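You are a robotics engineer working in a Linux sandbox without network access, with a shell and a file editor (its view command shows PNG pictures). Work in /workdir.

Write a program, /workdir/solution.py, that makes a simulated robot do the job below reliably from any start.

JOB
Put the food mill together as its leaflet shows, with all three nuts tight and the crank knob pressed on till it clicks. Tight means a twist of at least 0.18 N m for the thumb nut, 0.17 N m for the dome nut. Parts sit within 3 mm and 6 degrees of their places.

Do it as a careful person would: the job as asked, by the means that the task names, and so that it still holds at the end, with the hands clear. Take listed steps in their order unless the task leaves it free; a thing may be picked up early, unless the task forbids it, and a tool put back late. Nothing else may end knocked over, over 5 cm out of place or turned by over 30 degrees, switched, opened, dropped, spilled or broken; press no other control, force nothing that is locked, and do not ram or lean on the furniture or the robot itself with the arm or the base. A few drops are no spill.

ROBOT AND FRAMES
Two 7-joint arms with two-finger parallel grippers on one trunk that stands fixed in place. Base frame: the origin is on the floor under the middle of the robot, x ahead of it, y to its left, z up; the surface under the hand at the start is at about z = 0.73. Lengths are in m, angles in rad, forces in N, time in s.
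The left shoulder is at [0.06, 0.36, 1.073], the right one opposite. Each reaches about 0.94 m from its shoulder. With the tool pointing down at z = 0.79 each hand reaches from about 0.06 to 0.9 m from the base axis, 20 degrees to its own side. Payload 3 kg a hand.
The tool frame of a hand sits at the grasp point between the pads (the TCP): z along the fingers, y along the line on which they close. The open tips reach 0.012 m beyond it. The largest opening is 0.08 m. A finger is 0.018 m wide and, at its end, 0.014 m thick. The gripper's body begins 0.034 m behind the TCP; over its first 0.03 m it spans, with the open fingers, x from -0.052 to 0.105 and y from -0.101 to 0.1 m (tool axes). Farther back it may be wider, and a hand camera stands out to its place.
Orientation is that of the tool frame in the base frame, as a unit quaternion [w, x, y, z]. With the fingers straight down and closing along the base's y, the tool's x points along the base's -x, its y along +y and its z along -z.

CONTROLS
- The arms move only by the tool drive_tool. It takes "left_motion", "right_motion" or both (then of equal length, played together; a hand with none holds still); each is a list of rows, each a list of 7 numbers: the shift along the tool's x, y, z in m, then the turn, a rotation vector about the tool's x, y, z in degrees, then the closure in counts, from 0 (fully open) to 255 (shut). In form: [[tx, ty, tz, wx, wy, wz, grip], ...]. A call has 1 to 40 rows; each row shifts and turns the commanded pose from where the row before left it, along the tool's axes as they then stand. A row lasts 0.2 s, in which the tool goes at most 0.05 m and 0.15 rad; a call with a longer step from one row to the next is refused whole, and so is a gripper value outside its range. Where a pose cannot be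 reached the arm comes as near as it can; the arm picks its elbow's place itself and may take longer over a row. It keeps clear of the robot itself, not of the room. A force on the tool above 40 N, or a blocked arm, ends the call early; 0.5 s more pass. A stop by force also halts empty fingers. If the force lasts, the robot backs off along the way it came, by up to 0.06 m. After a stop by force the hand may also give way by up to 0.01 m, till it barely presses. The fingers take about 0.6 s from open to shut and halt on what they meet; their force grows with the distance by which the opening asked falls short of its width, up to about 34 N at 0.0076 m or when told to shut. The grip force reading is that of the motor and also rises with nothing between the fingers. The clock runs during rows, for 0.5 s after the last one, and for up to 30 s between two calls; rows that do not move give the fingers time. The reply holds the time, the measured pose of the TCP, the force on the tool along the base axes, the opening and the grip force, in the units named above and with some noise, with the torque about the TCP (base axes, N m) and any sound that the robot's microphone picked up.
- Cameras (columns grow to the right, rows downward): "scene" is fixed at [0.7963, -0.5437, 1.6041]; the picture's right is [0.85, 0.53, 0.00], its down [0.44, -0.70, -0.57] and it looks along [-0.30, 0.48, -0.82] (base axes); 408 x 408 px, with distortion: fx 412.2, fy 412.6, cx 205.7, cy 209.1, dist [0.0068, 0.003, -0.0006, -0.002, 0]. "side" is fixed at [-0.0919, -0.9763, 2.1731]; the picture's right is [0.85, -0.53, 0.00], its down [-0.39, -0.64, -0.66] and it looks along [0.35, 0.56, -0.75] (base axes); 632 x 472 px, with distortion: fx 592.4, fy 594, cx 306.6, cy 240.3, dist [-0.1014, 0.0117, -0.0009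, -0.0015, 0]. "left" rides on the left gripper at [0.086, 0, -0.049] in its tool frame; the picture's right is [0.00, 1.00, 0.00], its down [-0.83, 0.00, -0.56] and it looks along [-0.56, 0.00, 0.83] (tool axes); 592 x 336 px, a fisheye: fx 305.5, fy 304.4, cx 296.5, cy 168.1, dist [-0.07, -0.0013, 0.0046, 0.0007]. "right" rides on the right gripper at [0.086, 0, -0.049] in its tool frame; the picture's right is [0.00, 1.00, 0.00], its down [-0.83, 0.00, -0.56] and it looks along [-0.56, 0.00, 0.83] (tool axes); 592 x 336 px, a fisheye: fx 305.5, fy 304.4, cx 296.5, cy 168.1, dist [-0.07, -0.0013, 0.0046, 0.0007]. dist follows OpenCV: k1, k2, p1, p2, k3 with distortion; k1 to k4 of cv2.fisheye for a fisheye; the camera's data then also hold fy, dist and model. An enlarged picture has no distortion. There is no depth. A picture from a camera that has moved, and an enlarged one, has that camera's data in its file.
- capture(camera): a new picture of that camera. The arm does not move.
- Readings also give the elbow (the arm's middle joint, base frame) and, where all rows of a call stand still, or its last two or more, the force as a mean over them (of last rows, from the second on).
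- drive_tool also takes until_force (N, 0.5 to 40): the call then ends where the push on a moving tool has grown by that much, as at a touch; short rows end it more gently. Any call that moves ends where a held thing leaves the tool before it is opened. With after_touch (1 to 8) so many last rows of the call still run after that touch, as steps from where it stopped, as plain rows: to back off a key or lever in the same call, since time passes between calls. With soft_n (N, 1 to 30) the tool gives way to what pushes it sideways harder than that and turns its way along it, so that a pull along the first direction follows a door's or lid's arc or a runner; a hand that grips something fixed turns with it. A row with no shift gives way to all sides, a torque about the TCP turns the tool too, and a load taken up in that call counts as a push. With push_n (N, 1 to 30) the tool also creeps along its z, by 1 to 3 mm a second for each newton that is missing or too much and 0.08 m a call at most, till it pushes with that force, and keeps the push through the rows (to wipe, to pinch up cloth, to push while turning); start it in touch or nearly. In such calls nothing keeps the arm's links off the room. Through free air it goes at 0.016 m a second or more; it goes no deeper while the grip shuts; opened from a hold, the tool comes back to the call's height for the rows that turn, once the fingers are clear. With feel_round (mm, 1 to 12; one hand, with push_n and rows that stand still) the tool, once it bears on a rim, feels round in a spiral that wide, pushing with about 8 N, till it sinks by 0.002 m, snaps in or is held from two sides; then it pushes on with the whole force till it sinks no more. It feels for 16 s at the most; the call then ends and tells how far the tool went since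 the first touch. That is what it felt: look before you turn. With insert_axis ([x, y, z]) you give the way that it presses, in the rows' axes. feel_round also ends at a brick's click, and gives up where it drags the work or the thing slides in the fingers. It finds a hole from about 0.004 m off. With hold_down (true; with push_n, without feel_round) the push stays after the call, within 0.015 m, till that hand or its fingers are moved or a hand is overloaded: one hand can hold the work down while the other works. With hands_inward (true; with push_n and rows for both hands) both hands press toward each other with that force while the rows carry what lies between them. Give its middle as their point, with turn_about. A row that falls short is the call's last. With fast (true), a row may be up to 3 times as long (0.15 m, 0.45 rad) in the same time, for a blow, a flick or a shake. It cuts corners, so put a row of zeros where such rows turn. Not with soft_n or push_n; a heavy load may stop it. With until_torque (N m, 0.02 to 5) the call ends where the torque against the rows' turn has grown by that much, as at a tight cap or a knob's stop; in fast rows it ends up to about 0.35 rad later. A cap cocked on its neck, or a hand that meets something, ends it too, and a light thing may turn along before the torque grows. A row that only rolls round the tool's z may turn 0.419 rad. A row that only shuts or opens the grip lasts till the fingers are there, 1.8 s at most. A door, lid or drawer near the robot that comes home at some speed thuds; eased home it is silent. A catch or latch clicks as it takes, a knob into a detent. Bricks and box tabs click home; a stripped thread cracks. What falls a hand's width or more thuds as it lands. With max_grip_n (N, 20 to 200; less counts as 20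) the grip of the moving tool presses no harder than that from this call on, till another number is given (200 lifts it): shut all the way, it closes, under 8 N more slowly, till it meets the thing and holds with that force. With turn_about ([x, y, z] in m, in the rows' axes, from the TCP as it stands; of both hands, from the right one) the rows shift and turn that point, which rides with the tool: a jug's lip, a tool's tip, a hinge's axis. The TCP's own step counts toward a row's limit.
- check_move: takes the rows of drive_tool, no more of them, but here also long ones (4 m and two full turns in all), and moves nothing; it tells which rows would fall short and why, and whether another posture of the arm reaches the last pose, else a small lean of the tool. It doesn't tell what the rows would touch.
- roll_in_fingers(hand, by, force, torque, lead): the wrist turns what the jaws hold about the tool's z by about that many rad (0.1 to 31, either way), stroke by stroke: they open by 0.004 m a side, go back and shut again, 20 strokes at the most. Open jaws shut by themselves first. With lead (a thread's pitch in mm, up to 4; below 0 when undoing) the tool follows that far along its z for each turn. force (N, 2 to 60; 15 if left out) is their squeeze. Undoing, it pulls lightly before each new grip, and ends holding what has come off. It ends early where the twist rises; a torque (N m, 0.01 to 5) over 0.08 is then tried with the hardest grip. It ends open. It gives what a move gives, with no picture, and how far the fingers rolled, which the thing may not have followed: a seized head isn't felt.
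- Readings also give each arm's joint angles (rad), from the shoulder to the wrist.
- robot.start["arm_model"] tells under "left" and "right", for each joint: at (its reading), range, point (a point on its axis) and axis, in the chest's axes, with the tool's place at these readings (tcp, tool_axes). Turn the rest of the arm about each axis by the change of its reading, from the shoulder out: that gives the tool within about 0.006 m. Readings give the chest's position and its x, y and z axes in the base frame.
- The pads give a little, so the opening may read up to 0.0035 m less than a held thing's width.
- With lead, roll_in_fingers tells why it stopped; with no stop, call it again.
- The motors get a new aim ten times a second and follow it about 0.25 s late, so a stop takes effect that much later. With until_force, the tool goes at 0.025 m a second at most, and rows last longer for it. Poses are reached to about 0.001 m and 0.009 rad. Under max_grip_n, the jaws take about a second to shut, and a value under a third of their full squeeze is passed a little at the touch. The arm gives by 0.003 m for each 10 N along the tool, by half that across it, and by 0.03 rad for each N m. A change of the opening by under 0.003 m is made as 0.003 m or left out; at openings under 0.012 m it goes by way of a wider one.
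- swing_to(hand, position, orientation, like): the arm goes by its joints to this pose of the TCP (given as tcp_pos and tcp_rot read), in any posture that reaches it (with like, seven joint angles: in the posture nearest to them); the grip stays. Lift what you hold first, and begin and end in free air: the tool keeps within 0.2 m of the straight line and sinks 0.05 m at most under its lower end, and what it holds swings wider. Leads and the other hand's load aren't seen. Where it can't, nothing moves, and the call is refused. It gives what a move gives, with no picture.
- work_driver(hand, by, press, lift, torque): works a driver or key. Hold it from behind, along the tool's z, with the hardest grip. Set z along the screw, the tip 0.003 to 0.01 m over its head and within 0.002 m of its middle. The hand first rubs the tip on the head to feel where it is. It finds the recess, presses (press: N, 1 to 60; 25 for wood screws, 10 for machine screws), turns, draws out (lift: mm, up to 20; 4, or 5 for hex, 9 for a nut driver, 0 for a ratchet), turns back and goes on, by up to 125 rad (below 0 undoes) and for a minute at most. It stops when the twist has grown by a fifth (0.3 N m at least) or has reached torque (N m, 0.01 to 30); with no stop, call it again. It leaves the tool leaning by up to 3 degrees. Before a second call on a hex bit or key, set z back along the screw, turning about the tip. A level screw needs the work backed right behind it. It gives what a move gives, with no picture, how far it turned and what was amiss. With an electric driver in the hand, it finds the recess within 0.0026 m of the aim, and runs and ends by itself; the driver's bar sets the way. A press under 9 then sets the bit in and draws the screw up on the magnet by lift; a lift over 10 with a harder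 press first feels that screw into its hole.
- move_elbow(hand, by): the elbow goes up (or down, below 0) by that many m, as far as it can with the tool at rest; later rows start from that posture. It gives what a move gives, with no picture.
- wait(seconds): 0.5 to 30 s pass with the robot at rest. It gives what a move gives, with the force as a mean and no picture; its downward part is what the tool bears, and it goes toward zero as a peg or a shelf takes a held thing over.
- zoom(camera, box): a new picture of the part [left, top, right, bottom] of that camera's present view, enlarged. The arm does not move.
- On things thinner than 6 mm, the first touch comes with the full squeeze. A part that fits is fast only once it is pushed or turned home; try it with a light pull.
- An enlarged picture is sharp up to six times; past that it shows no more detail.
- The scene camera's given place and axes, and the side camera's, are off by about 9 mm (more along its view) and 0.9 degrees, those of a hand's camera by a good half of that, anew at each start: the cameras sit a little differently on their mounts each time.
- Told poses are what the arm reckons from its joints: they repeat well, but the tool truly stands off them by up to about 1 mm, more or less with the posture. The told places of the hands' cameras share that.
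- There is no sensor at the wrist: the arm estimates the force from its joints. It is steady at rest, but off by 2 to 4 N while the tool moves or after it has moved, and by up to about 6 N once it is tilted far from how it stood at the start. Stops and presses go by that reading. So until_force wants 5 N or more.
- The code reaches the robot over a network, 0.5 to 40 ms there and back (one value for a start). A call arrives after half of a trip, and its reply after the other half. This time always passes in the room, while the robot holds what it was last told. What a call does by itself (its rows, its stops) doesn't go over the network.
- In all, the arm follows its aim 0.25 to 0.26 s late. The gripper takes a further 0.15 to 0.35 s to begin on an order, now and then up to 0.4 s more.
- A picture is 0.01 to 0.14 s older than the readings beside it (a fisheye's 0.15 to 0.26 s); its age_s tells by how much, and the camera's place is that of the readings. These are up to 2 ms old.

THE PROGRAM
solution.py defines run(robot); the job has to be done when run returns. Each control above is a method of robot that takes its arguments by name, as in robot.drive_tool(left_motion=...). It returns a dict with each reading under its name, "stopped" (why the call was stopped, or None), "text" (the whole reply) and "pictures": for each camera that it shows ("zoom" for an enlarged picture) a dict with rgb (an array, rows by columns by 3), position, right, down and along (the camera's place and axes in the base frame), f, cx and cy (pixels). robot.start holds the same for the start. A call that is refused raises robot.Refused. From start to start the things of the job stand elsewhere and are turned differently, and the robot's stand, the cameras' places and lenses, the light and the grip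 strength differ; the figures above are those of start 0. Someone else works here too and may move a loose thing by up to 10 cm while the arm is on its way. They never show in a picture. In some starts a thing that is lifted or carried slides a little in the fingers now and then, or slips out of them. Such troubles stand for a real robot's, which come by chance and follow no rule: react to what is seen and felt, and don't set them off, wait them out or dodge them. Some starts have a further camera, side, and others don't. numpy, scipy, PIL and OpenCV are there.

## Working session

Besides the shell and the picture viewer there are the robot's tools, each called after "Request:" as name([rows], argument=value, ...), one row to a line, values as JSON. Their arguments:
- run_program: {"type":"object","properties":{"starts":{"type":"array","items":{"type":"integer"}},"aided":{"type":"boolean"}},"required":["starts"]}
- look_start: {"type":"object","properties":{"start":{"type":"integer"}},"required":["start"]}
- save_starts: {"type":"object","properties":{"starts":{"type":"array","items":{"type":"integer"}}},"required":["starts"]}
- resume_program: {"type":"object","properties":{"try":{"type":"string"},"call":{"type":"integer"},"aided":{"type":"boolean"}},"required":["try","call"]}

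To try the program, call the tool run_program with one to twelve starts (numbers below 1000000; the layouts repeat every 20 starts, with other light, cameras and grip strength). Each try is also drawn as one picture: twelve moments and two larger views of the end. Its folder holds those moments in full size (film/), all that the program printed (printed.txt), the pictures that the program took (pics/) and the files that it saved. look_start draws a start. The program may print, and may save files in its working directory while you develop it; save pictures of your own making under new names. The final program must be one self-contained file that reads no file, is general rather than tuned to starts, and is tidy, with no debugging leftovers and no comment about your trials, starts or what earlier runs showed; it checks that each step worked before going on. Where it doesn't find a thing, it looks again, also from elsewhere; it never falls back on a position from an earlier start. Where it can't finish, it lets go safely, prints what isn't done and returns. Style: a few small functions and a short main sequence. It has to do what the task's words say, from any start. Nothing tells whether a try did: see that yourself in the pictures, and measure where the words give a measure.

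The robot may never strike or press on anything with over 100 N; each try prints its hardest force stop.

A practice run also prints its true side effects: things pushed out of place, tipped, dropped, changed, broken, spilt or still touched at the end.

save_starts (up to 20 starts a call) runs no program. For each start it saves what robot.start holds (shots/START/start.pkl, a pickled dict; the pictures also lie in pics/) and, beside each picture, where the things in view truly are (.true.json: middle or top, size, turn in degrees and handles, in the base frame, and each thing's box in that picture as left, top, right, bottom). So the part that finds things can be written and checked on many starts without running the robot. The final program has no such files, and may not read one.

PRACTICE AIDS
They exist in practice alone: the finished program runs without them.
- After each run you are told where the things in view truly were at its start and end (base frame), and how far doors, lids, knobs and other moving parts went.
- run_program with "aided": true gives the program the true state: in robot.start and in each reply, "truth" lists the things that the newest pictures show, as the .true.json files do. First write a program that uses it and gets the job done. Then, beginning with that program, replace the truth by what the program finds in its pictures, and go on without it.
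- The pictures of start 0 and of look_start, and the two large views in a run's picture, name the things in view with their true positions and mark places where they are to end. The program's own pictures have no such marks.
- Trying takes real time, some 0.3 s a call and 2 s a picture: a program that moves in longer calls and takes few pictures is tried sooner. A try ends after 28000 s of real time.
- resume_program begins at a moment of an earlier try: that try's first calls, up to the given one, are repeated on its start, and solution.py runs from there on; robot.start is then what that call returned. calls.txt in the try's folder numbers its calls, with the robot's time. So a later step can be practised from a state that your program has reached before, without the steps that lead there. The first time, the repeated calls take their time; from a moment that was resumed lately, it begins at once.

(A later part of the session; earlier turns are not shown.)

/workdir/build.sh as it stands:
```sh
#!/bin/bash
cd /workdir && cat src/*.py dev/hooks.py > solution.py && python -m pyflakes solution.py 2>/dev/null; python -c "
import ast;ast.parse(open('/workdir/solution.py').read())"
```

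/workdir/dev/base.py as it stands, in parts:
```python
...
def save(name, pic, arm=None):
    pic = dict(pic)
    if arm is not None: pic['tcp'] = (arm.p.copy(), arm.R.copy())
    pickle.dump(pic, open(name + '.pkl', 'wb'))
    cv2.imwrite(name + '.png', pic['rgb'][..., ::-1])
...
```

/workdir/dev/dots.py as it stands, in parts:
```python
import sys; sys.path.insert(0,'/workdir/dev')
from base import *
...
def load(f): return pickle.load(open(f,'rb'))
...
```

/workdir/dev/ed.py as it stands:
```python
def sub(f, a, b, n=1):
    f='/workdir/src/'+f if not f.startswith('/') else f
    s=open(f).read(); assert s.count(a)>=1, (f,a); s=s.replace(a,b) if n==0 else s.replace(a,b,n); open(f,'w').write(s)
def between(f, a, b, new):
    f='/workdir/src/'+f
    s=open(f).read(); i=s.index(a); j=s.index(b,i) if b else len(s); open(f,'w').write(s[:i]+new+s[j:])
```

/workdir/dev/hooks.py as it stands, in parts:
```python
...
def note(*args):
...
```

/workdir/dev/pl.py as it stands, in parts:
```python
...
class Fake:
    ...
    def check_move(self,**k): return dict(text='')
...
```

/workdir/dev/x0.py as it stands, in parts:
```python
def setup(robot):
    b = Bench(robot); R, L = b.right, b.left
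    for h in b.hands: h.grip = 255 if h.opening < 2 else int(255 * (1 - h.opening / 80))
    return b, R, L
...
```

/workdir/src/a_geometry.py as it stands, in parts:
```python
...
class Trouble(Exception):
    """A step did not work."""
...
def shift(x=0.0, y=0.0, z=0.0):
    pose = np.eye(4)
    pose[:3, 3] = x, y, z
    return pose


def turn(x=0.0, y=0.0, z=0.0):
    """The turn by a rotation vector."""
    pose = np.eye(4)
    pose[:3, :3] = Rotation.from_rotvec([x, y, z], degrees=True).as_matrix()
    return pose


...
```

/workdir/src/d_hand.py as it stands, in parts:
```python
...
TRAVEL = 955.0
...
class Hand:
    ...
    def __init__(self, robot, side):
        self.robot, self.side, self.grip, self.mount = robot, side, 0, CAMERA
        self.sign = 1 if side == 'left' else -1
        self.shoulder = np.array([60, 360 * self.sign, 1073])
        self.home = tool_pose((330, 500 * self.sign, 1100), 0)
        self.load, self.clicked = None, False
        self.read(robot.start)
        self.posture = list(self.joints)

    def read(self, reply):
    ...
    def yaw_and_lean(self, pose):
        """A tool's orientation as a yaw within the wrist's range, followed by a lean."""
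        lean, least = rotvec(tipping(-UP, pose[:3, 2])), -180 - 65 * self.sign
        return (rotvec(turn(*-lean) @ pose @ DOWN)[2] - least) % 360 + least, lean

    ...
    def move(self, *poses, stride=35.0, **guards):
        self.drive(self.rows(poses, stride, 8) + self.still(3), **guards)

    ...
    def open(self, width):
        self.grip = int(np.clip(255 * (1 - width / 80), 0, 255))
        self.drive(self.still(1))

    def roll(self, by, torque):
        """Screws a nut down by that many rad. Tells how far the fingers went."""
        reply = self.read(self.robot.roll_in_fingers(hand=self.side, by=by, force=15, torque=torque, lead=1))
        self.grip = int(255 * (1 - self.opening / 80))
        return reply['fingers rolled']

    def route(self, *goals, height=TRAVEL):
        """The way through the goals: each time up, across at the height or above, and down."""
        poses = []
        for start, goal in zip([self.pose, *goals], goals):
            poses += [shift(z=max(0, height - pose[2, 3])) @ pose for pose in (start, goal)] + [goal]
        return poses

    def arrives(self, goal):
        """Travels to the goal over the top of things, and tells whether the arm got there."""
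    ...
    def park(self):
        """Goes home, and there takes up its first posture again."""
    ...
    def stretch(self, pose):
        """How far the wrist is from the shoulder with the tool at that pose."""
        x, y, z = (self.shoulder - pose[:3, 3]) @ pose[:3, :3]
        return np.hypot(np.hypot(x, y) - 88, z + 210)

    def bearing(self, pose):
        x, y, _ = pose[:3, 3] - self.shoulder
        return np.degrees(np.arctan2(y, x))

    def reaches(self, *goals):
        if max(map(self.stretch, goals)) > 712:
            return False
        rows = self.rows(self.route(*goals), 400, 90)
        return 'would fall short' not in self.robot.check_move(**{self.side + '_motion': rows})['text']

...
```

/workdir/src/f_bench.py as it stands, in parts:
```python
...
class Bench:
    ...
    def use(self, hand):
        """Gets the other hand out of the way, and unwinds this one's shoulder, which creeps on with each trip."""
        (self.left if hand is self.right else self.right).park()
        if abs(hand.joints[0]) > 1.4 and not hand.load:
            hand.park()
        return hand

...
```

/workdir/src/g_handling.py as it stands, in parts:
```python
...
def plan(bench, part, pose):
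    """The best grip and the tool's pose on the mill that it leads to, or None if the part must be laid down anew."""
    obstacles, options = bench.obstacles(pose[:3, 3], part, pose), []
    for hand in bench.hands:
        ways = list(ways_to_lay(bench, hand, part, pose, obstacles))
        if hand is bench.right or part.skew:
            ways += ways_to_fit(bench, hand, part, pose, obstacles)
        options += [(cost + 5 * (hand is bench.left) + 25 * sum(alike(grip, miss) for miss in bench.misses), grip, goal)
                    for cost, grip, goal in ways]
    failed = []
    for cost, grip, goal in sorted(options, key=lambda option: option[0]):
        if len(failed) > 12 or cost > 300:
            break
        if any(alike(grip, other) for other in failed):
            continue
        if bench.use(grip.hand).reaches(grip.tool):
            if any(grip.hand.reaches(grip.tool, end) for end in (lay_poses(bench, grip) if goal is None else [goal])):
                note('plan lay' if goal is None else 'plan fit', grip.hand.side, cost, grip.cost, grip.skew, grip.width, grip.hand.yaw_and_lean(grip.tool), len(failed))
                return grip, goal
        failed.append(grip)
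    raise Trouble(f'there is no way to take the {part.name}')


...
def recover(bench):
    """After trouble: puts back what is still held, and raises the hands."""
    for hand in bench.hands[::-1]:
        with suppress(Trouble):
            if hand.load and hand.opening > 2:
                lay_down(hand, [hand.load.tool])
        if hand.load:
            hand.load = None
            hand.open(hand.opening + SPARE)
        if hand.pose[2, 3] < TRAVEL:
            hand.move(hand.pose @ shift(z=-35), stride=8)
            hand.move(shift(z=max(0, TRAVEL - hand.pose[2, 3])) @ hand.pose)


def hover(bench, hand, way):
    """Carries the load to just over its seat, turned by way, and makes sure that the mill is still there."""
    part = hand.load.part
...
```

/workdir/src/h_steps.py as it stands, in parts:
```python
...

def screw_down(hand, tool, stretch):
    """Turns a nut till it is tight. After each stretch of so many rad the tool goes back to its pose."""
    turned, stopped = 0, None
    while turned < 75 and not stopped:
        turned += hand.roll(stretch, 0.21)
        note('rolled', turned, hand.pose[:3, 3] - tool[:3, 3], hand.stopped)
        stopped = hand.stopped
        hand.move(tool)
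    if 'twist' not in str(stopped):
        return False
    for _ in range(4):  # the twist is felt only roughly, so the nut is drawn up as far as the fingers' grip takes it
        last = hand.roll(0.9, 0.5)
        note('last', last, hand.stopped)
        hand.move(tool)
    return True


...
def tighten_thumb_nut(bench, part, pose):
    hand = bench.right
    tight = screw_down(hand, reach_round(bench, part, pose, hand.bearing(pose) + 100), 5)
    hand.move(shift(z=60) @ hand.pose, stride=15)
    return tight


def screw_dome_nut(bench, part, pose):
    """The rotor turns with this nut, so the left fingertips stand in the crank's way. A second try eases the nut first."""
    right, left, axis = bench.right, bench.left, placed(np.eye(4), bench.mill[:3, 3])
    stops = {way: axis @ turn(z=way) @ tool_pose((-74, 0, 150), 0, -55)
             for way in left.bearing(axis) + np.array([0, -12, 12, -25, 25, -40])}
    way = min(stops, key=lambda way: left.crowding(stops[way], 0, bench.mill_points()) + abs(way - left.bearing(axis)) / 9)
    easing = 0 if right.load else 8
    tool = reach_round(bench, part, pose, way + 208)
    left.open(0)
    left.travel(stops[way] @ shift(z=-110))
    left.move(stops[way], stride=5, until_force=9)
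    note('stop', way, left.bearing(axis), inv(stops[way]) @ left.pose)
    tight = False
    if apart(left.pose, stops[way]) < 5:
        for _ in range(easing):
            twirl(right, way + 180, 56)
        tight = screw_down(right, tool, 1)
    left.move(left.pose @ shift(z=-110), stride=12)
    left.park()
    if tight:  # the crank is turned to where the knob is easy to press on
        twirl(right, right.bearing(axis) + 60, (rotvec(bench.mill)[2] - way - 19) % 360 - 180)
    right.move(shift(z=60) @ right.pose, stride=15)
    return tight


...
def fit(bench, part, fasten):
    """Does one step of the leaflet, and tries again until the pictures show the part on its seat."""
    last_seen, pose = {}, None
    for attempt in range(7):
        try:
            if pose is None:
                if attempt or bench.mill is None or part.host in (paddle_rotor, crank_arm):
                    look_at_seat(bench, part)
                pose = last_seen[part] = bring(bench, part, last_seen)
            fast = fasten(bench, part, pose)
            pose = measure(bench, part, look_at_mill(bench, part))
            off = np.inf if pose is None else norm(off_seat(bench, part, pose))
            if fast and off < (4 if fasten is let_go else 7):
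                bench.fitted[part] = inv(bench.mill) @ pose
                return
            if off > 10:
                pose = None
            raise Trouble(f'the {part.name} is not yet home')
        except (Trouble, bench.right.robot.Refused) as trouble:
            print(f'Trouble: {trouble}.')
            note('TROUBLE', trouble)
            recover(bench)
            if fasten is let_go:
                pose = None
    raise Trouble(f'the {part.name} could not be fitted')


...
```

```bash
cd /workdir && for s in 72 74 75; do grep -h "twist [0-9]" runs/042_start$s/log.txt; grep -B1 '] last' runs/042_start$s/log.txt | grep -v '^--' | sed -E 's/^\[[0-9]+\] //; s/\[.*\]//; s/the twist at the wrist rose to the torque asked for/T/; s/rolled //; s/last /+/; s/None//' | tr '\n' ' '; echo; done; tail -32 runs/042_start73/log.txt | cut -c1-520
```

```text
[1935] twist 6.61
37.49  T +0.91  +0.91  +0.91  +0.91  38.31  T +0.91  +0.91  +0.00 the jaws are shut, and hold nothing +0.00 the jaws are shut, and hold nothing 43.15  T +0.91  +0.91  +0.91  +0.91  
[2078] twist 6.30
37.67  T +0.91  +0.91  +0.91  +0.91  38.16  T +0.91  +0.91  +0.91  +0.91  44.58  T +0.91  +0.91  +0.91  +0.91  
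[3032] twist 6.58
37.68  T +0.91  +0.91  +0.91  +0.91  39.06  T +0.91  +0.91  +0.91  +0.91  45.65  T +0.91  +0.91  +0.91  +0.91  
[1090] mill [ 490.53 -194.76  729.79]/[  -0.    -0.  -174.3] 0.80 #49
[1090] measure thumb nut [480.35 -95.14 865.29]/[   0.    -2.4 -174.3] 0.74 [ 0.27 -0.14 -1.  ] [ 0.27 -0.14 -1.  ]/[ 1.6 -0.1  0. ] #50
[1100] mill [ 490.5  -194.59  729.75]/[  -0.    -0.  -174.3] 0.81 #51
[1100] measure paddle rotor [ 491.42 -193.83  830.48]/[ -0.   -0.2 -85.2] 0.81 [-0.02  0.14 -1.27] [-0.02  0.14 -1.27]/[ 0.1 -0.1 -0.8] #52
[1100] sightings crank arm [(0.93, 436, 112, 749), (0.56, 808, -267, 747), (0.43, 649, -48, 738), (0.41, 408, 97, 739)]
[1138] inspect crank arm [436.09 112.45 749.03]/[  0.2  -0.2 -36. ] 0.87 tilt 0.26 [436.12 112.4  748.63]/[ -2.    1.2 -35.9] #53
[1138] plan fit right 8.82 8.16 0 21 (144.05 [ 0.1  -0.24  0.  ]) 0
[1138] planned 54 10.64
[1166] pregrasp crank arm [436.03 112.42 749.12]/[  0.1  -0.2 -36. ] 0.94 [-0.05 -0.03  0.1 ] [-0.01 -0.01  0.02] #55
[1171] at grasp [-0.51  0.08 -0.54]/[-0.2 -0.  -0.1]
[1175] in hand crank arm [435.99 111.68 778.37]/[  0.1   0.1 -36.2] 0.92 [-0.29  0.01  0.05]/[-0.1 -0.2 -0.2] 20.20 #56
[1182] in hand crank arm [ 459.15 -195.73  914.62]/[   0.3   -0.  -174.9] 0.89 [ 0.07  0.04 -0.01]/[ 0.1 -0.  -0. ] 20.20 #57
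[1182] hover [ 489.88 -194.34  729.52]/[  -0.    -0.  -174.3] 0.85 [ 0.59 -0.32 -0.23]/[ 0. -0. -0.] #58
[1188] stopped right [ 485.9 -194.2  885.1]/[   6.8 -179.8   -0.2] stopped in row 14 (right hand): the force on the tool changed by as much as was asked; the
[1188] down 0 [-0.27 -0.14  1.05]/[-0.1  0.  -0.3]
[1200] mill [ 490.48 -194.64  729.75]/[  -0.    -0.  -174.3] 0.78 #59
[1200] measure crank arm [ 456.89 -197.3   874.28]/[  10.9    0.9 -174.2] 0.88 [1.85 0.26 1.92] [ 1.6   0.58 -2.14]/[-0.4  7.1  0.6] #60
[1213] mill [ 490.62 -194.41  729.84]/[  -0.    -0.  -174.3] 0.81 #61
[1213] measure paddle rotor [ 490.92 -193.83  831.14]/[  0.8  -0.6 -85.5] 0.83 [ 0.1  -0.48 -0.7 ] [ 0.1  -0.48 -0.7 ]/[ 0.9  0.1 -1.2] #62
[1213] sightings dome nut [(0.84, 410, 254, 742)]
[1232] inspect dome nut [408.93 254.1  742.4 ]/[-32.6  15.4 126. ] 0.81 tilt 29.05 [409.94 254.01 741.9 ]/[-21.5 -16.6  -4.1] #63
[1232] plan fit right 10.52 10.23 0 24.50 (114.35 [-22.46 -18.42   0.  ]) 0
[1232] planned 64 2.66
[1250] travel right [392.2 271.6 932.3]/[ 132.6 -107.7   38. ] [393.47 272.95 786.55]/[139.7 -90.1  41. ] time_s: 1249.7 left_tcp_pos: [0.3302, 0.5001, 1.1] left_tcp_rot: [0.0, 0.0, 1.0, 0.0] left_force: [0.1, 0.9, -1.7] left_ft_torque: [0.02, -0.08, 0.01] left_opening: 0.028 left_grip_force: 0.0 left_joint angles: [-0.086, -0.866, -0.33, 2.7, -0.258, 1.288, -0.23] left_elbow: [-0.1318, 0.3698, 1.3368] right_tcp_pos: [0.3922, 0.2716, 0.9323] right_tcp_rot: [0.044, 0.757, -0.615, 0.217] right_force: [-
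[1250] TROUBLE the right hand did not get where it was sent
[1252] TROUBLE the camera cannot get a good view
[1254] TROUBLE the camera cannot get a good view
[1256] TROUBLE the camera cannot get a good view
[1258] TROUBLE the camera cannot get a good view
[1260] TROUBLE the camera cannot get a good view
[1262] TROUBLE the camera cannot get a good view
[1273] parked right [-0.482, -0.817, 0.003, 2.707, 0.002, 1.253, -0.482]
```

```bash
cd /workdir && for s in 72 74 75; do echo $s; grep "] mill\|] last" runs/042_start$s/log.txt | cut -c1-70 | awk '/last/{if(!l)printf "| "; l=1; next}{l=0; gsub(/[\[\]\/]/," "); printf "%s,%s ", $3, $4}'; echo; done; grep "travel right" runs/042_start73/log.txt | cut -c500-700; tail -22 runs/042_start73/calls.txt | head -8; grep -n "check_move" runs/042_start73/calls.txt | wc -l; grep -n " 12[34][0-9]\.[0-9] s" runs/042_start73/calls.txt
```

```text
72
579.26,-301.02 578.48,-301.44 579.31,-300.93 579.26,-301.19 578.81,-301.17 | 579.4,-298.25 | 581.63,-317.7 581.76,-320.77 581.44,-320.64 581.45,-320.74 | 581.65,-320.79 581.87,-320.83 580.68,-321.01 580.97,-321.07 
74
543.24,-194.02 542.79,-194.2 543.51,-193.82 543.22,-193.99 542.91,-194.36 543.55,-193.82 543.78,-194.02 | 542.93,-191.74 | 543.11,-195.12 543.72,-194.81 543.06,-195.26 543.7,-194.88 | 542.98,-194.84 543.59,-194.98 543.51,-194.72 543.52,-194.77 
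75
606.17,-192.63 605.6,-192.78 606.3,-192.73 606.2,-193.02 605.73,-192.84 | 604.22,-190.37 603.68,-190.47 604.24,-190.44 | 606.45,-196.5 606.21,-196.69 606.06,-196.75 606.66,-196.82 606.08,-196.87 606.19,-196.59 | 606.14,-196.89 606.46,-196.91 606.66,-196.62 606.79,-196.88 606.58,-196.59 
rce: [-
508 1261.8 s check_move
509 1261.9 s check_move
510 1261.9 s check_move
511 1261.9 s check_move
512 1261.9 s check_move
513 1261.9 s check_move
514 1261.9 s check_move
515 1262.0 s check_move
196
360:360 1232.0 s drive_tool
361:361 1232.1 s zoom
362:362 1242.1 s check_move
363:363 1242.1 s check_move
364:364 1243.3 s drive_tool
365:365 1248.2 s drive_tool
366:366 1249.7 s drive_tool
```

```bash
cd /workdir && python - <<'EOF'
import sys; sys.path.insert(0,'/workdir/dev')
from ed import *
sub('h_steps.py','''def screw_down(hand, tool, stretch):
    """Turns a nut till it is tight. After each stretch of so many rad the tool goes back to its pose."""
    turned, stopped = 0, None
    while turned < 75 and not stopped:
        turned += hand.roll(stretch, 0.21)
        note('rolled', turned, hand.pose[:3, 3] - tool[:3, 3], hand.stopped)
        stopped = hand.stopped
        hand.move(tool)
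    if 'twist' not in str(stopped):
        return False
    for _ in range(4):  # the twist is felt only roughly, so the nut is drawn up as far as the fingers' grip takes it
        last = hand.roll(0.9, 0.5)
        note('last', last, hand.stopped)
        hand.move(tool)
    return True
''','''def stroke(hand, tool, by, torque):
    """Turns a nut by so many rad, goes back to the tool's pose, and tells whether the twist rose to the torque."""
    hand.roll(by, torque)
    note('rolled', hand.reply['fingers rolled'], torque, hand.pose[:3, 3] - tool[:3, 3], hand.stopped)
    stopped = hand.stopped
    hand.move(tool)
    if stopped and 'twist' not in stopped:
        raise Trouble('the nut is no longer between the fingers')
    return bool(stopped)


def screw_down(hand, tool, stretch, hard_strokes):
    """Runs a nut down in stretches of so many rad, and tells whether it became tight."""
    if not any(stroke(hand, tool, stretch, 0.21) for _ in range(75 // stretch)):
        return False
    for _ in range(hard_strokes):  # the twist is felt only roughly, so the nut is drawn up till the fingers slip on it
        stroke(hand, tool, 0.8, 0.5)
    return True
''')
sub('h_steps.py',"hand.bearing(pose) + 100), 5)","hand.bearing(pose) + 100), 5, 2)")
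sub('h_steps.py',"screw_down(right, tool, 1)","screw_down(right, tool, 1, 4)")
sub('d_hand.py','''        """Screws a nut down by that many rad. Tells how far the fingers went."""
        reply = self.read(self.robot.roll_in_fingers(hand=self.side, by=by, force=15, torque=torque, lead=1))
        self.grip = int(255 * (1 - self.opening / 80))
        return reply['fingers rolled']
''','''        self.read(self.robot.roll_in_fingers(hand=self.side, by=by, force=15, torque=torque, lead=1))
        self.grip = int(255 * (1 - self.opening / 80))
''')
EOF
cat > dev/x1.py <<'EOF'
def run(robot):
    b, R, L = setup(robot); R.posture = [0.178, -0.229, 0.126, 2.189, 0.03, 1.18, 0.288]
    goal = shift(393.47, 272.95, 786.55) @ turn(139.7, -90.1, 41.); tool = goal @ shift(z=45)
    print(R.pose[:3, 3], R.yaw_and_lean(R.pose), R.joints, R.yaw_and_lean(goal), R.stretch(tool))
    for g in (tool, goal):
        print(robot.check_move(right_motion=R.rows(R.route(g), 400, 90))['text'][:400])
    rows = R.rows(R.route(goal), 35, 8); print(len(rows)); print(robot.check_move(right_motion=rows[:40])['text'][:600])
    R.move(*R.route(goal)); print(R.pose[:3, 3], R.yaw_and_lean(R.pose), R.joints, R.reply['right_elbow'], R.reply['text'].split('chest')[-1][-300:])
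    print(robot.check_move(right_motion=R.rows([shift(z=30) @ R.pose], 400, 90))['text'][:600])
    R.park(); print(R.joints)
    print(robot.check_move(right_motion=R.rows(R.route(tool), 400, 90))['text'][:400])
    print(R.arrives(goal), R.joints)
EOF
cat src/*.py dev/hooks.py dev/x0.py dev/x1.py > solution.py; grep -n "def turn" -A4 src/a_geometry.py; python - <<'EOF'
import pickle
d=pickle.load(open('/workdir/shots/0/start.pkl','rb'))
print([j['range'] for j in d['arm_model']['right']['joints']] if 'joints' in d['arm_model']['right'] else d['arm_model']['right'])
EOF
```

```text
30:def turn(x=0.0, y=0.0, z=0.0):
31-    """The turn by a rotation vector."""
32-    pose = np.eye(4)
33-    pose[:3, :3] = Rotation.from_rotvec([x, y, z], degrees=True).as_matrix()
34-    return pose
{'at': [0.1775, -0.22934, 0.12531, 2.18899, 0.03054, 1.18002, 0.28798], 'range': [[-2.86234, 2.86234], [-1.72788, 1.72788], [-2.86234, 2.86234], [0.10472, 3.03687], [-2.86234, 2.86234], [-0.57596, 3.12414], [-3.64774, 2.07694]], 'point': [[0.06, -0.36, 0.0], [0.06, -0.36, 0.0], [-0.0107, -0.3727, 0.3077], [0.0659, -0.3485, 0.3263], [0.4358, -0.2363, 0.2564], [0.4358, -0.2363, 0.2564], [0.5202, -0.2113, 0.1495]], 'axis': [[0.0, 0.0, 1.0], [-0.1766, 0.9843, 0.0], [-0.2238, -0.0402, 0.9738], [-0.2951, 0.9551, -0.0284], [0.8867, 0.2626, -0.3806], [-0.2841, 0.9588, -0.0002], [0.0004, -0.0001, -1.0]], 'slides': [False, False, False, False, False, False, False], 'tcp': [0.5202, -0.2113, 0.0495], 'tool_axes': [[-1.0, -0.0001, -0.0004], [-0.0001, 1.0, -0.0001], [0.0004, -0.0001, -1.0]]}
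```

Request:
resume_program(try="042_start73", call=364)

```text
start 73: the program ran to its end; ended at 1263 s after 10 calls; force stops 0; side effects: none; picture: runs/043_start73/film.png
truly, at the start (base frame, m): mill hopper middle [0.527, -0.188, 0.799], turned 97.0 degrees; sieve disc middle [0.675, 0.175, 0.757], turned 90.0 degrees; paddle rotor middle [0.675, 0.025, 0.797], turned -90.0 degrees; cross bar middle [0.575, 0.1, 0.751], turned -90.0 degrees; bearing bush middle [0.528, -0.001, 0.747], turned -24.0 degrees; crank arm middle [0.436, 0.112, 0.755], turned -36.0 degrees; thumb nut middle [0.457, 0.018, 0.747], turned -129.0 degrees; thumb nut middle [0.395, -0.019, 0.737], turned -121.0 degrees; dome nut middle [0.409, 0.254, 0.743], turned -142.0 degrees; crank knob middle [0.51, 0.055, 0.761], turned 90.0 degrees; tea towel middle [0.538, -0.479, 0.759], its own corners [[0.688, -0.433, 0.737], [0.55, -0.457, 0.737], [0.418, -0.553, 0.748], [0.509, -0.492, 0.788]], 19% lying open; wooden tray middle [0.56, -0.455, 0.747], turned -90.0 degrees; shaker beaker middle [0.63, 0.32, 0.796], turned -90.0 degrees; mill parts board middle [0.58, 0.1, 0.744], turned -90.0 degrees; sealing ring middle [0.527, 0.325, 0.75], turned 90.0 degrees; mixing wheel middle [0.442, 0.325, 0.754], turned 90.0 degrees
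truly, at the end (base frame, m): mill hopper middle [0.525, -0.19, 0.799], turned 96.0 degrees; sieve disc middle [0.49, -0.193, 0.787], turned 46.0 degrees; paddle rotor middle [0.49, -0.194, 0.835], turned -84.0 degrees; cross bar middle [0.491, -0.195, 0.856], turned -84.0 degrees; bearing bush middle [0.49, -0.194, 0.861], turned -32.0 degrees; crank arm middle [0.455, -0.197, 0.88], turned -174.0 degrees; thumb nut middle [0.5, -0.293, 0.866], turned 152.0 degrees; thumb nut middle [0.48, -0.094, 0.866], turned -94.0 degrees; dome nut middle [0.409, 0.254, 0.743], turned -142.0 degrees; crank knob middle [0.51, 0.055, 0.761], turned 90.0 degrees; mixing wheel middle [0.442, 0.325, 0.754], turned 90.0 degrees; drying board middle [0.487, 0.37, 0.739], turned -90.0 degrees; sealing ring middle [0.527, 0.325, 0.75], turned 90.0 degrees; spout cap middle [0.442, 0.41, 0.748], turned 90.0 degrees; shaker lid middle [0.527, 0.418, 0.766], turned 90.0 degrees; shaker beaker middle [0.63, 0.32, 0.796], turned -90.0 degrees
[389.9 257.3 869. ] (np.float64(-9.879842362489526), array([0.68, 5.23, 0.  ])) [0.84, 0.735, 0.276, 1.541, -0.124, 0.923, 1.297] (np.float64(114.3597332192985), array([-22.44, -18.43,   0.  ])) 675.6953766081482
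every row is in reach
right hand would fall short: row 3, 4 (row 3: the arm would meet the other arm; short by 0.003 m and 0.419 rad; another posture of the arm reaches the last pose)
28
right hand would fall short: row 22, 23, 24, 25, 26, 27, 28 (row 22: the arm would meet the other arm; short by 0.001 m and 0.105 rad; another posture of the arm reaches the last pose)
[392.5 270.7 954.8] (np.float64(100.97511412018252), array([-19.45, -16.14,   0.  ])) [0.942, 0.819, 0.386, 1.18, -0.653, 1.477, -0.353] [0.2009, -0.1129, 1.233]  axes: [[1.0, 0.0, 0.0], [0.0, 1.0, 0.0], [0.0, 0.0, 1.0]]
right hand would fall short: row 1 (row 1: the arm would meet the other arm; short by 0.03 m and 0.0 rad; no clear posture reaches the last pose from here; it does with the tool turned by [0.035, -0.244, 0.105] rad about the base axes)
[-0.22, -0.836, -0.218, 2.704, -0.173, 1.269, -0.312]
every row is in reach
True [0.895, 1.147, 0.51, 1.091, -0.92, 1.395, -0.438]
```

```bash
cd /workdir && python -c "
from PIL import Image
import glob
fs=[f for s in (0,3,5,8,13,17,2,4,6,7,9,11) for f in glob.glob('shots/%d/pics/*side.png'%s)][:4]; print(fs)
ims=[Image.open(f).convert('RGB').resize((500,374)) for f in fs]
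o=Image.new('RGB',(1000,748))
for k,i in enumerate(ims): o.paste(i,(k%2*500,k//2*374))
o.save('a.png')"
```

```text
['shots/0/pics/000_side.png', 'shots/3/pics/000_side.png', 'shots/5/pics/000_side.png', 'shots/8/pics/000_side.png']
```

View /workdir/a.png

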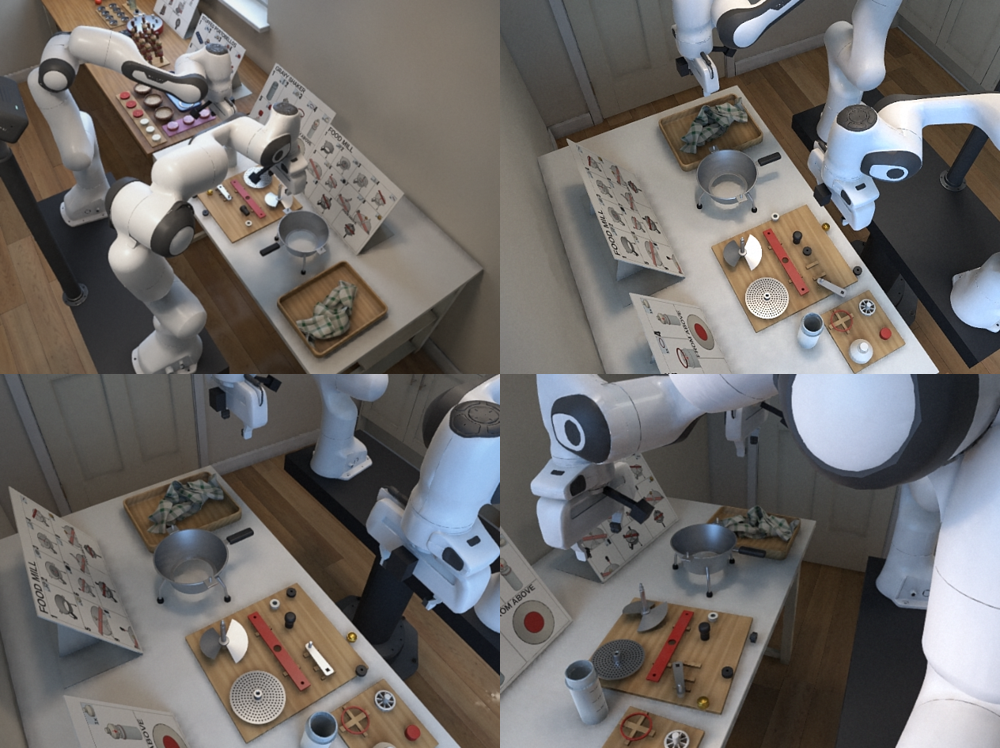

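```bash
cd /workdir && python - <<'EOF'
import sys; sys.path.insert(0,'/workdir/dev')
from ed import *
sub('d_hand.py',"(330, 500 * self.sign, 1100)","(330, 620 * self.sign, 1100)")
sub('g_handling.py',"if bench.use(grip.hand).reaches(grip.tool):","if bench.use(grip.hand).reaches(grip.tool @ shift(z=-45), grip.tool):")
sub('g_handling.py','''    """After trouble: puts back what is still held, and raises the hands."""''','''    """After trouble: puts back what is still held, and takes the hands home."""''')
sub('g_handling.py','''            hand.move(shift(z=max(0, TRAVEL - hand.pose[2, 3])) @ hand.pose)
''','''            hand.move(shift(z=max(0, TRAVEL - hand.pose[2, 3])) @ hand.pose)
    for hand in bench.hands:
        with suppress(Trouble):
            hand.park()
''')
sub('h_steps.py','''        recover(bench)
    for hand in bench.hands:
        with suppress(Trouble):
            hand.park()''','''    recover(bench)''')
EOF
./build.sh; tail -22 src/h_steps.py; grep -n "Trouble\|TROUBLE" runs/042_start7[45]/log.txt | cut -c1-140; grep -n "dump ring" runs/042_start75/log.txt
```

```text
            if fasten is let_go:
                pose = None
    raise Trouble(f'the {part.name} could not be fitted')


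STEPS = [(sieve_disc, let_go), (paddle_rotor, let_go), (cross_bar, let_go), (bearing_bush, let_go),
         *[(nut, tighten_thumb_nut) for nut in thumb_nuts],
         (crank_arm, let_go), (dome_nut, tighten_dome_nut), (crank_knob, press_knob)]


def run(robot):
    bench = Bench(robot)
    try:
        for hand in bench.hands:
            hand.calibrate()
        bench.survey()
        for part, fasten in STEPS:
            fit(bench, part, fasten)
        print('The food mill is assembled.')
    except (Trouble, robot.Refused) as trouble:
        print(f'Giving up: {trouble}. Not fitted:', ', '.join(part.name for part, _ in STEPS if part not in bench.fitted))
    recover(bench)
runs/042_start74/log.txt:28:[237] TROUBLE the paddle rotor has slipped out of the fingers
runs/042_start74/log.txt:71:[533] TROUBLE the thumb nut has been moved
runs/042_start75/log.txt:108:[944] TROUBLE the thumb nut has slipped out of the fingers
runs/042_start75/log.txt:133:[1201] TROUBLE the thumb nut has slipped out of the fingers
runs/042_start75/log.txt:221:[2052] TROUBLE the dome nut has slipped out of the fingers
runs/042_start75/log.txt:237:[2212] TROUBLE the dome nut has slipped out of the fingers
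runs/042_start75/log.txt:331:[3122] TROUBLE the crank knob has slipped out of the fingers
4:[57] dump ring 1
98:[885] dump ring 48
114:[1032] dump ring 55
139:[1310] dump ring 66
228:[2147] dump ring 105
338:[3215] dump ring 136
```

```bash
cd /workdir && grep -v "parked\|rolled\|planned\|] last\|] mill\|hover" runs/042_start75/log.txt | sed -n '/sightings thumb nut/,$p' | sed -E 's/\/\[[^]]*\]//g; s/ +/ /g' | cut -c1-135 | head -120
```

```text
[427] sightings thumb nut [(0.89, 511, 163, 746), (0.74, 455, 274, 734), (0.63, 541, 55, 752), (0.59, 516, 62, 749)]
[450] inspect thumb nut [512.07 163.5 746.85] 0.79 tilt 1.78 [510.89 162.62 746. ] #35
[450] plan fit right 1.01 0.94 0 25.50 (84.56 [-1.78 0.17 0. ]) 0
[469] pregrasp thumb nut [511.85 163.52 746.94] 0.87 [-0.22 0.02 0.09] [ 0.03 1.03 -0.94] #37
[475] at grasp [-0.35 -0.59 -0.08]
[479] in hand thumb nut [511.91 164.03 776.27] 0.93 [-0.54 -0.66 0.24] 25.10 #38
[484] in hand thumb nut [599.07 -94.1 895.52] 0.83 [-0.25 0.05 0.26] 25.10 #39
[489] stopped right [598.7 -92.6 881. ] stopped in row 8 (right hand): the force on the tool changed by as much as was asked; the 
[489] down 0 [0.05 0.82 4.95]
[730] measure thumb nut [598.22 -90.63 865.95] 0.72 [ 0.86 -0.09 -0.51] [ 0.86 -0.09 -0.51] #42
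[730] sightings thumb nut [(0.74, 455, 274, 734), (0.63, 541, 55, 752), (0.59, 516, 62, 749), (0.46, 572, -420, 743)]
[751] inspect thumb nut [457.38 272.36 742.09] 0.78 tilt 149.37 [455.39 274.45 733.69] #43
[767] plan lay left 179.07 16.10 144 25.50 (-78.60 [-4.57 -8.67 0. ]) 0
[776] pregrasp thumb nut [457.26 272.35 742.22] 0.93 [-0.12 -0.01 0.13] [-1.01 0.65 0.49] #45
[781] at grasp [ 0.25 -0.51 0.63]
[786] in hand thumb nut [458.55 262.84 752.75] 0.55 [-7.28 -3.03 20. ] 24.20 #46
[798] laid [480.43 21.04 748.52] [ 0.24 0.68 -4.54] (-120.00 [ 43.3 -25. 0. ])
[820] inspect thumb nut [474.86 -0.83 738.33] 0.39 tilt 53.41 [480.43 21.04 748.52] #47
[885] board [579.1 99.99 739.08] 0.80
[885] dump ring 48
[885] sightings thumb nut [(0.96, 466, -10, 746), (0.59, 518, 70, 750), (0.59, 543, 61, 752), (0.43, 574, -423, 743)]
[910] inspect thumb nut [466.78 -9.71 746.63] 0.78 tilt 1.92 [465.61 -9.85 745.94] #49
[910] plan fit right 1.19 1.15 0 25.50 (54.77 [-1.89 -0.33 0. ]) 0
[932] pregrasp thumb nut [466.58 -9.62 746.9 ] 0.72 [-0.2 0.1 0.27] [-0.17 -0.21 0.41] #51
[938] at grasp [-0.46 -0.24 0.59]
[942] in hand thumb nut [467. -9.54 777.03] 0.92 [-0.3 -0.37 -0.23] 25.10 #52
[944] HEARD thud
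[944] stopped right [511.8 -96.4 954.6] stopped in row 9 (right hand): the held thing left the tool; the commanded pose is now the
[944] TROUBLE the thumb nut has slipped out of the fingers
[966] inspect thumb nut [449.44 -20.58 765.76] 0.32 tilt 72.43 [466.78 -9.71 746.63] #54
[1032] board [579.11 100.07 739.05] 0.80
[1032] dump ring 55
[1032] sightings thumb nut [(0.91, 578, -62, 735), (0.63, 543, 61, 752), (0.58, 518, 70, 750), (0.38, 698, -185, 736)]
[1059] inspect thumb nut [579.23 -61.38 736.86] 0.78 tilt 2.58 [578.26 -62.14 735.29] #56
[1098] plan lay left 198.21 148.88 -30 25.50 (-83.92 [-27.26 -2.91 0. ]) 0
[1109] pregrasp thumb nut [579.05 -61.63 736.76] 0.63 [-0.18 -0.25 -0.09] [-0.01 -3.68 -1.38] #58
[1114] at grasp [-0.03 -0.04 -1.09]
[1119] in hand thumb nut [578.22 -58.41 766.36] 0.99 [-0.37 -0.07 0.73] 24.80 #59
[1130] stopped left [497.4 5.2 759. ] stopped in row 16 (left hand): the force on the tool changed by as much as was asked; the 
[1130] laid [499.7 1.03 746.45] [-0.28 1.08 -1.14] (-60.00 [-22.52 -13. 0. ])
[1151] inspect thumb nut [500.36 2.07 746.86] 0.79 tilt 1.01 [499.7 1.03 746.45] #60
[1151] plan fit right 0.94 0.91 0 25.50 (40.39 [0.57 0.83 0. ]) 0
[1188] pregrasp thumb nut [500.4 2.07 746.82] 0.82 [ 0.04 -0. -0.04] [-1.31 -0.8 1.42] #62
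[1193] at grasp [-0.02 0.53 0.33]
[1198] in hand thumb nut [501.16 2.98 776.34] 0.94 [-0.8 0.65 0.19] 24.30 #63
[1201] stopped right [ 610.2 -290.7 905.3] stopped in row 17 (right hand): the held thing left the tool; the commanded pose is now th
[1201] TROUBLE the thumb nut has slipped out of the fingers
[1223] inspect thumb nut [503.48 15.95 762.14] 0.31 tilt 54.07 [500.36 2.07 746.86] #65
[1310] board [579.08 100.06 739. ] 0.80
[1310] dump ring 66
[1310] sightings thumb nut [(0.62, 543, 61, 752), (0.58, 518, 70, 749), (0.46, 545, -107, 740), (0.39, 517, -415, 738)]
[1337] inspect thumb nut [521.92 66.79 747.02] 0.48 tilt 91.44 [543.11 61.18 752.45] #67
[1354] inspect thumb nut [520.07 69.38 755.02] 0.46 tilt 123.02 [518.12 70.23 749.47] #68
[1377] inspect thumb nut [ 565.34 -113.31 732.9 ] 0.47 tilt 98.97 [ 544.8 -106.64 740.43] #69
[1419] inspect thumb nut [ 517.21 -412.24 747.96] 0.88 tilt 89.27 [ 516.79 -414.61 738.27] #70
[1419] plan lay right 144.40 33.57 84 25.50 (169.63 [0.95 5.18 0. ]) 0
[1444] pregrasp thumb nut [ 517.22 -412.16 747.63] 0.83 [ 0.01 0.07 -0.33] [0.83 0.01 0.83] #72
[1450] at grasp [ 1.19 -0.57 0.41]
[1454] in hand thumb nut [ 516.73 -411.86 777.24] 0.78 [ 0.23 -0.41 0.1 ] 25.00 #73
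[1470] stopped right [505.6 3.8 759.5] stopped in row 15 (right hand): the force on the tool changed by as much as was asked; the
[1470] laid [500.25 0.78 750.91] [0.41 0.86 0.66] (30.00 [-25. 43.3 0. ])
[1483] inspect thumb nut [505.66 3.48 746.75] 0.83 tilt 2.47 [500.25 0.78 750.91] #74
[1483] plan fit right 1.79 1.74 0 25.50 (63.55 [-2.35 -0.79 0. ]) 0
[1518] pregrasp thumb nut [505.63 3.47 747.21] 0.79 [-0.03 -0.01 0.46] [-0.02 -0.34 0.38] #76
[1524] at grasp [-0.11 0.17 0.3 ]
[1528] in hand thumb nut [505.55 4.5 776.14] 0.88 [-0.58 -0.1 0.54] 25.00 #77
[1534] in hand thumb nut [ 612.27 -289.29 896.55] 0.84 [0.11 0.14 0.1 ] 24.30 #78
[1538] stopped right [ 610.7 -289.9 883.7] stopped in row 5 (right hand): the force on the tool changed by as much as was asked; the 
[1538] down 0 [0.21 0.21 7.96]
[1542] stopped right [ 610.8 -290.3 884. ] stopped in row 5 (right hand): the force on the tool changed by as much as was asked; the 
[1542] down 1 [-0.09 -0.07 8.26]
[1546] stopped right [ 610.9 -290. 884.5] stopped in row 5 (right hand): the force on the tool changed by as much as was asked; the 
[1546] down 2 [ 0.23 -0.11 8.77]
[1550] stopped right [ 610.9 -289.1 884.9] stopped in row 5 (right hand): the force on the tool changed by as much as was asked; the 
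[1550] down 3 [1.02 0.38 9.16]
[1554] stopped right [ 610.5 -290.9 884. ] stopped in row 5 (right hand): the force on the tool changed by as much as was asked; the 
[1554] down 4 [-0.78 -0.05 8.26]
[1558] stopped right [ 611.6 -290. 884.9] stopped in row 4 (right hand): the force on the tool changed by as much as was asked; the 
[1558] down 5 [ 0.54 -0.74 9.17]
[1563] stopped right [ 609.4 -290.8 880.9] stopped in row 7 (right hand): the force on the tool changed by as much as was asked; the 
[1563] down 6 [-1.15 0.99 5.16]
[1815] measure thumb nut [ 608.33 -296.31 865.84] 0.74 [-0.72 0.18 -0.61] [-0.72 0.18 -0.61] #81
[1824] measure paddle rotor [ 606.37 -197.27 831.71] 0.81 [-0.16 0.65 -0.29] [-0.16 0.65 -0.29] #83
[1824] sightings crank arm [(0.91, 400, 73, 739), (0.57, 816, -20, 743), (0.39, 599, -42, 752), (0.36, 577, 402, 739)]
[1860] inspect crank arm [401.4 72.81 739.57] 0.90 tilt 0.25 [400.12 72.7 738.91] #84
[1860] plan lay right 40.20 0.20 0 8 (56.07 [ 0.09 -0.23 0. ]) 0
[1890] pregrasp crank arm [401.26 72.85 739.26] 0.92 [-0.14 0.04 -0.3 ] [-0.3 -0.5 0.43] #86
[1896] at grasp [-0.14 0.32 -0.4 ]
[1900] in hand crank arm [401.08 73.52 768.74] 0.87 [-0.27 0.19 0.02] 7.40 #87
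[1913] laid [629.27 84.87 749.14] [ 0.89 0.26 -1.22] (0.00 [0. 0. 0.])
[1925] inspect crank arm [629.86 84.74 749.88] 0.90 tilt 0.13 [629.27 84.87 749.14] #88
[1925] plan fit right 9.98 6.11 0 21 (29.48 [ 0.1 -0.09 0. ]) 0
[1955] pregrasp crank arm [629.67 85.03 749.28] 0.93 [-0.2 0.29 -0.6 ] [-0.23 -0.04 0.11] #90
[1960] at grasp [-0.32 -0.31 0.24]
[1965] in hand crank arm [628.64 85.25 779.39] 0.91 [ 0.42 -0.22 -0.31] 20.50 #91
[1972] in hand crank arm [ 640.86 -196.88 914.92] 0.91 [0.13 0. 0.28] 20.50 #92
[1978] stopped right [ 612.5 -196.6 881.4] stopped in row 15 (right hand): the force on the tool changed by as much as was asked; the
[1978] down 0 [ 0.91 0.51 -0.04]
[1993] measure crank arm [ 640.52 -196.25 874.87] 0.87 [ 1.42 -0.18 0.96] [ 1.22 0.15 -2.66] #95
[2006] measure paddle rotor [ 607. -197.43 831.12] 0.76 [-0.19 0.48 -0.74] [-0.19 0.48 -0.74] #97
[2006] sightings dome nut [(0.82, 429, -12, 746)]
[2021] inspect dome nut [429.35 -12.25 747.01] 0.84 tilt 2.45 [428.89 -11.82 746.23] #98
[2021] plan fit right 7.98 7.86 0 24.50 (111.20 [-2.29 -0.89 0. ]) 0
[2039] pregrasp dome nut [429.28 -12.27 747.59] 0.88 [-0.07 -0.02 0.58] [ 0.17 -0.45 0.9 ] #100
[2045] at grasp [-0.87 -0.44 0.24]
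[2049] in hand dome nut [429.56 -12.74 778.18] 0.93 [ 0.58 -0.47 -0.9 ] 24.20 #101
[2052] HEARD thud
[2052] stopped right [499.9 -84.9 955.8] stopped in row 10 (right hand): the held thing left the tool; the commanded pose is now th
[2052] TROUBLE the dome nut has slipped out of the fingers
[2060] measure paddle rotor [ 606.52 -197.52 831.22] 0.77 [-0.23 0.38 -0.66] [-0.23 0.38 -0.66] #103
[2075] inspect dome nut [418.97 -32.36 739.74] 0.42 tilt 66.54 [429.35 -12.25 747.01] #104
[2147] board [579.19 100.15 739.03] 0.82
[2147] dump ring 105
[2147] sightings dome nut [(0.9, 476, -60, 736)]
[2165] inspect dome nut [477.48 -59.51 737.85] 0.82 tilt 1.45 [476.19 -59.77 736.42] #106
[2165] plan fit right 21.98 21.67 0 24.50 (84.10 [0.15 1.44 0. ]) 0
[2201] pregrasp dome nut [477.35 -59.49 737.77] 0.96 [-0.13 0.02 -0.08] [-0.19 -1.87 2.03] #108
[2207] at grasp [-0.41 -0.98 -0.25]
[2211] in hand dome nut [478.52 -60.99 767.77] 0.96 [ 0.7 -0.65 -1.24] 24.30 #109
[2212] stopped right [478.6 -59.5 873.6] stopped in row 4 (right hand): the held thing left the tool; the commanded pose is now the
```

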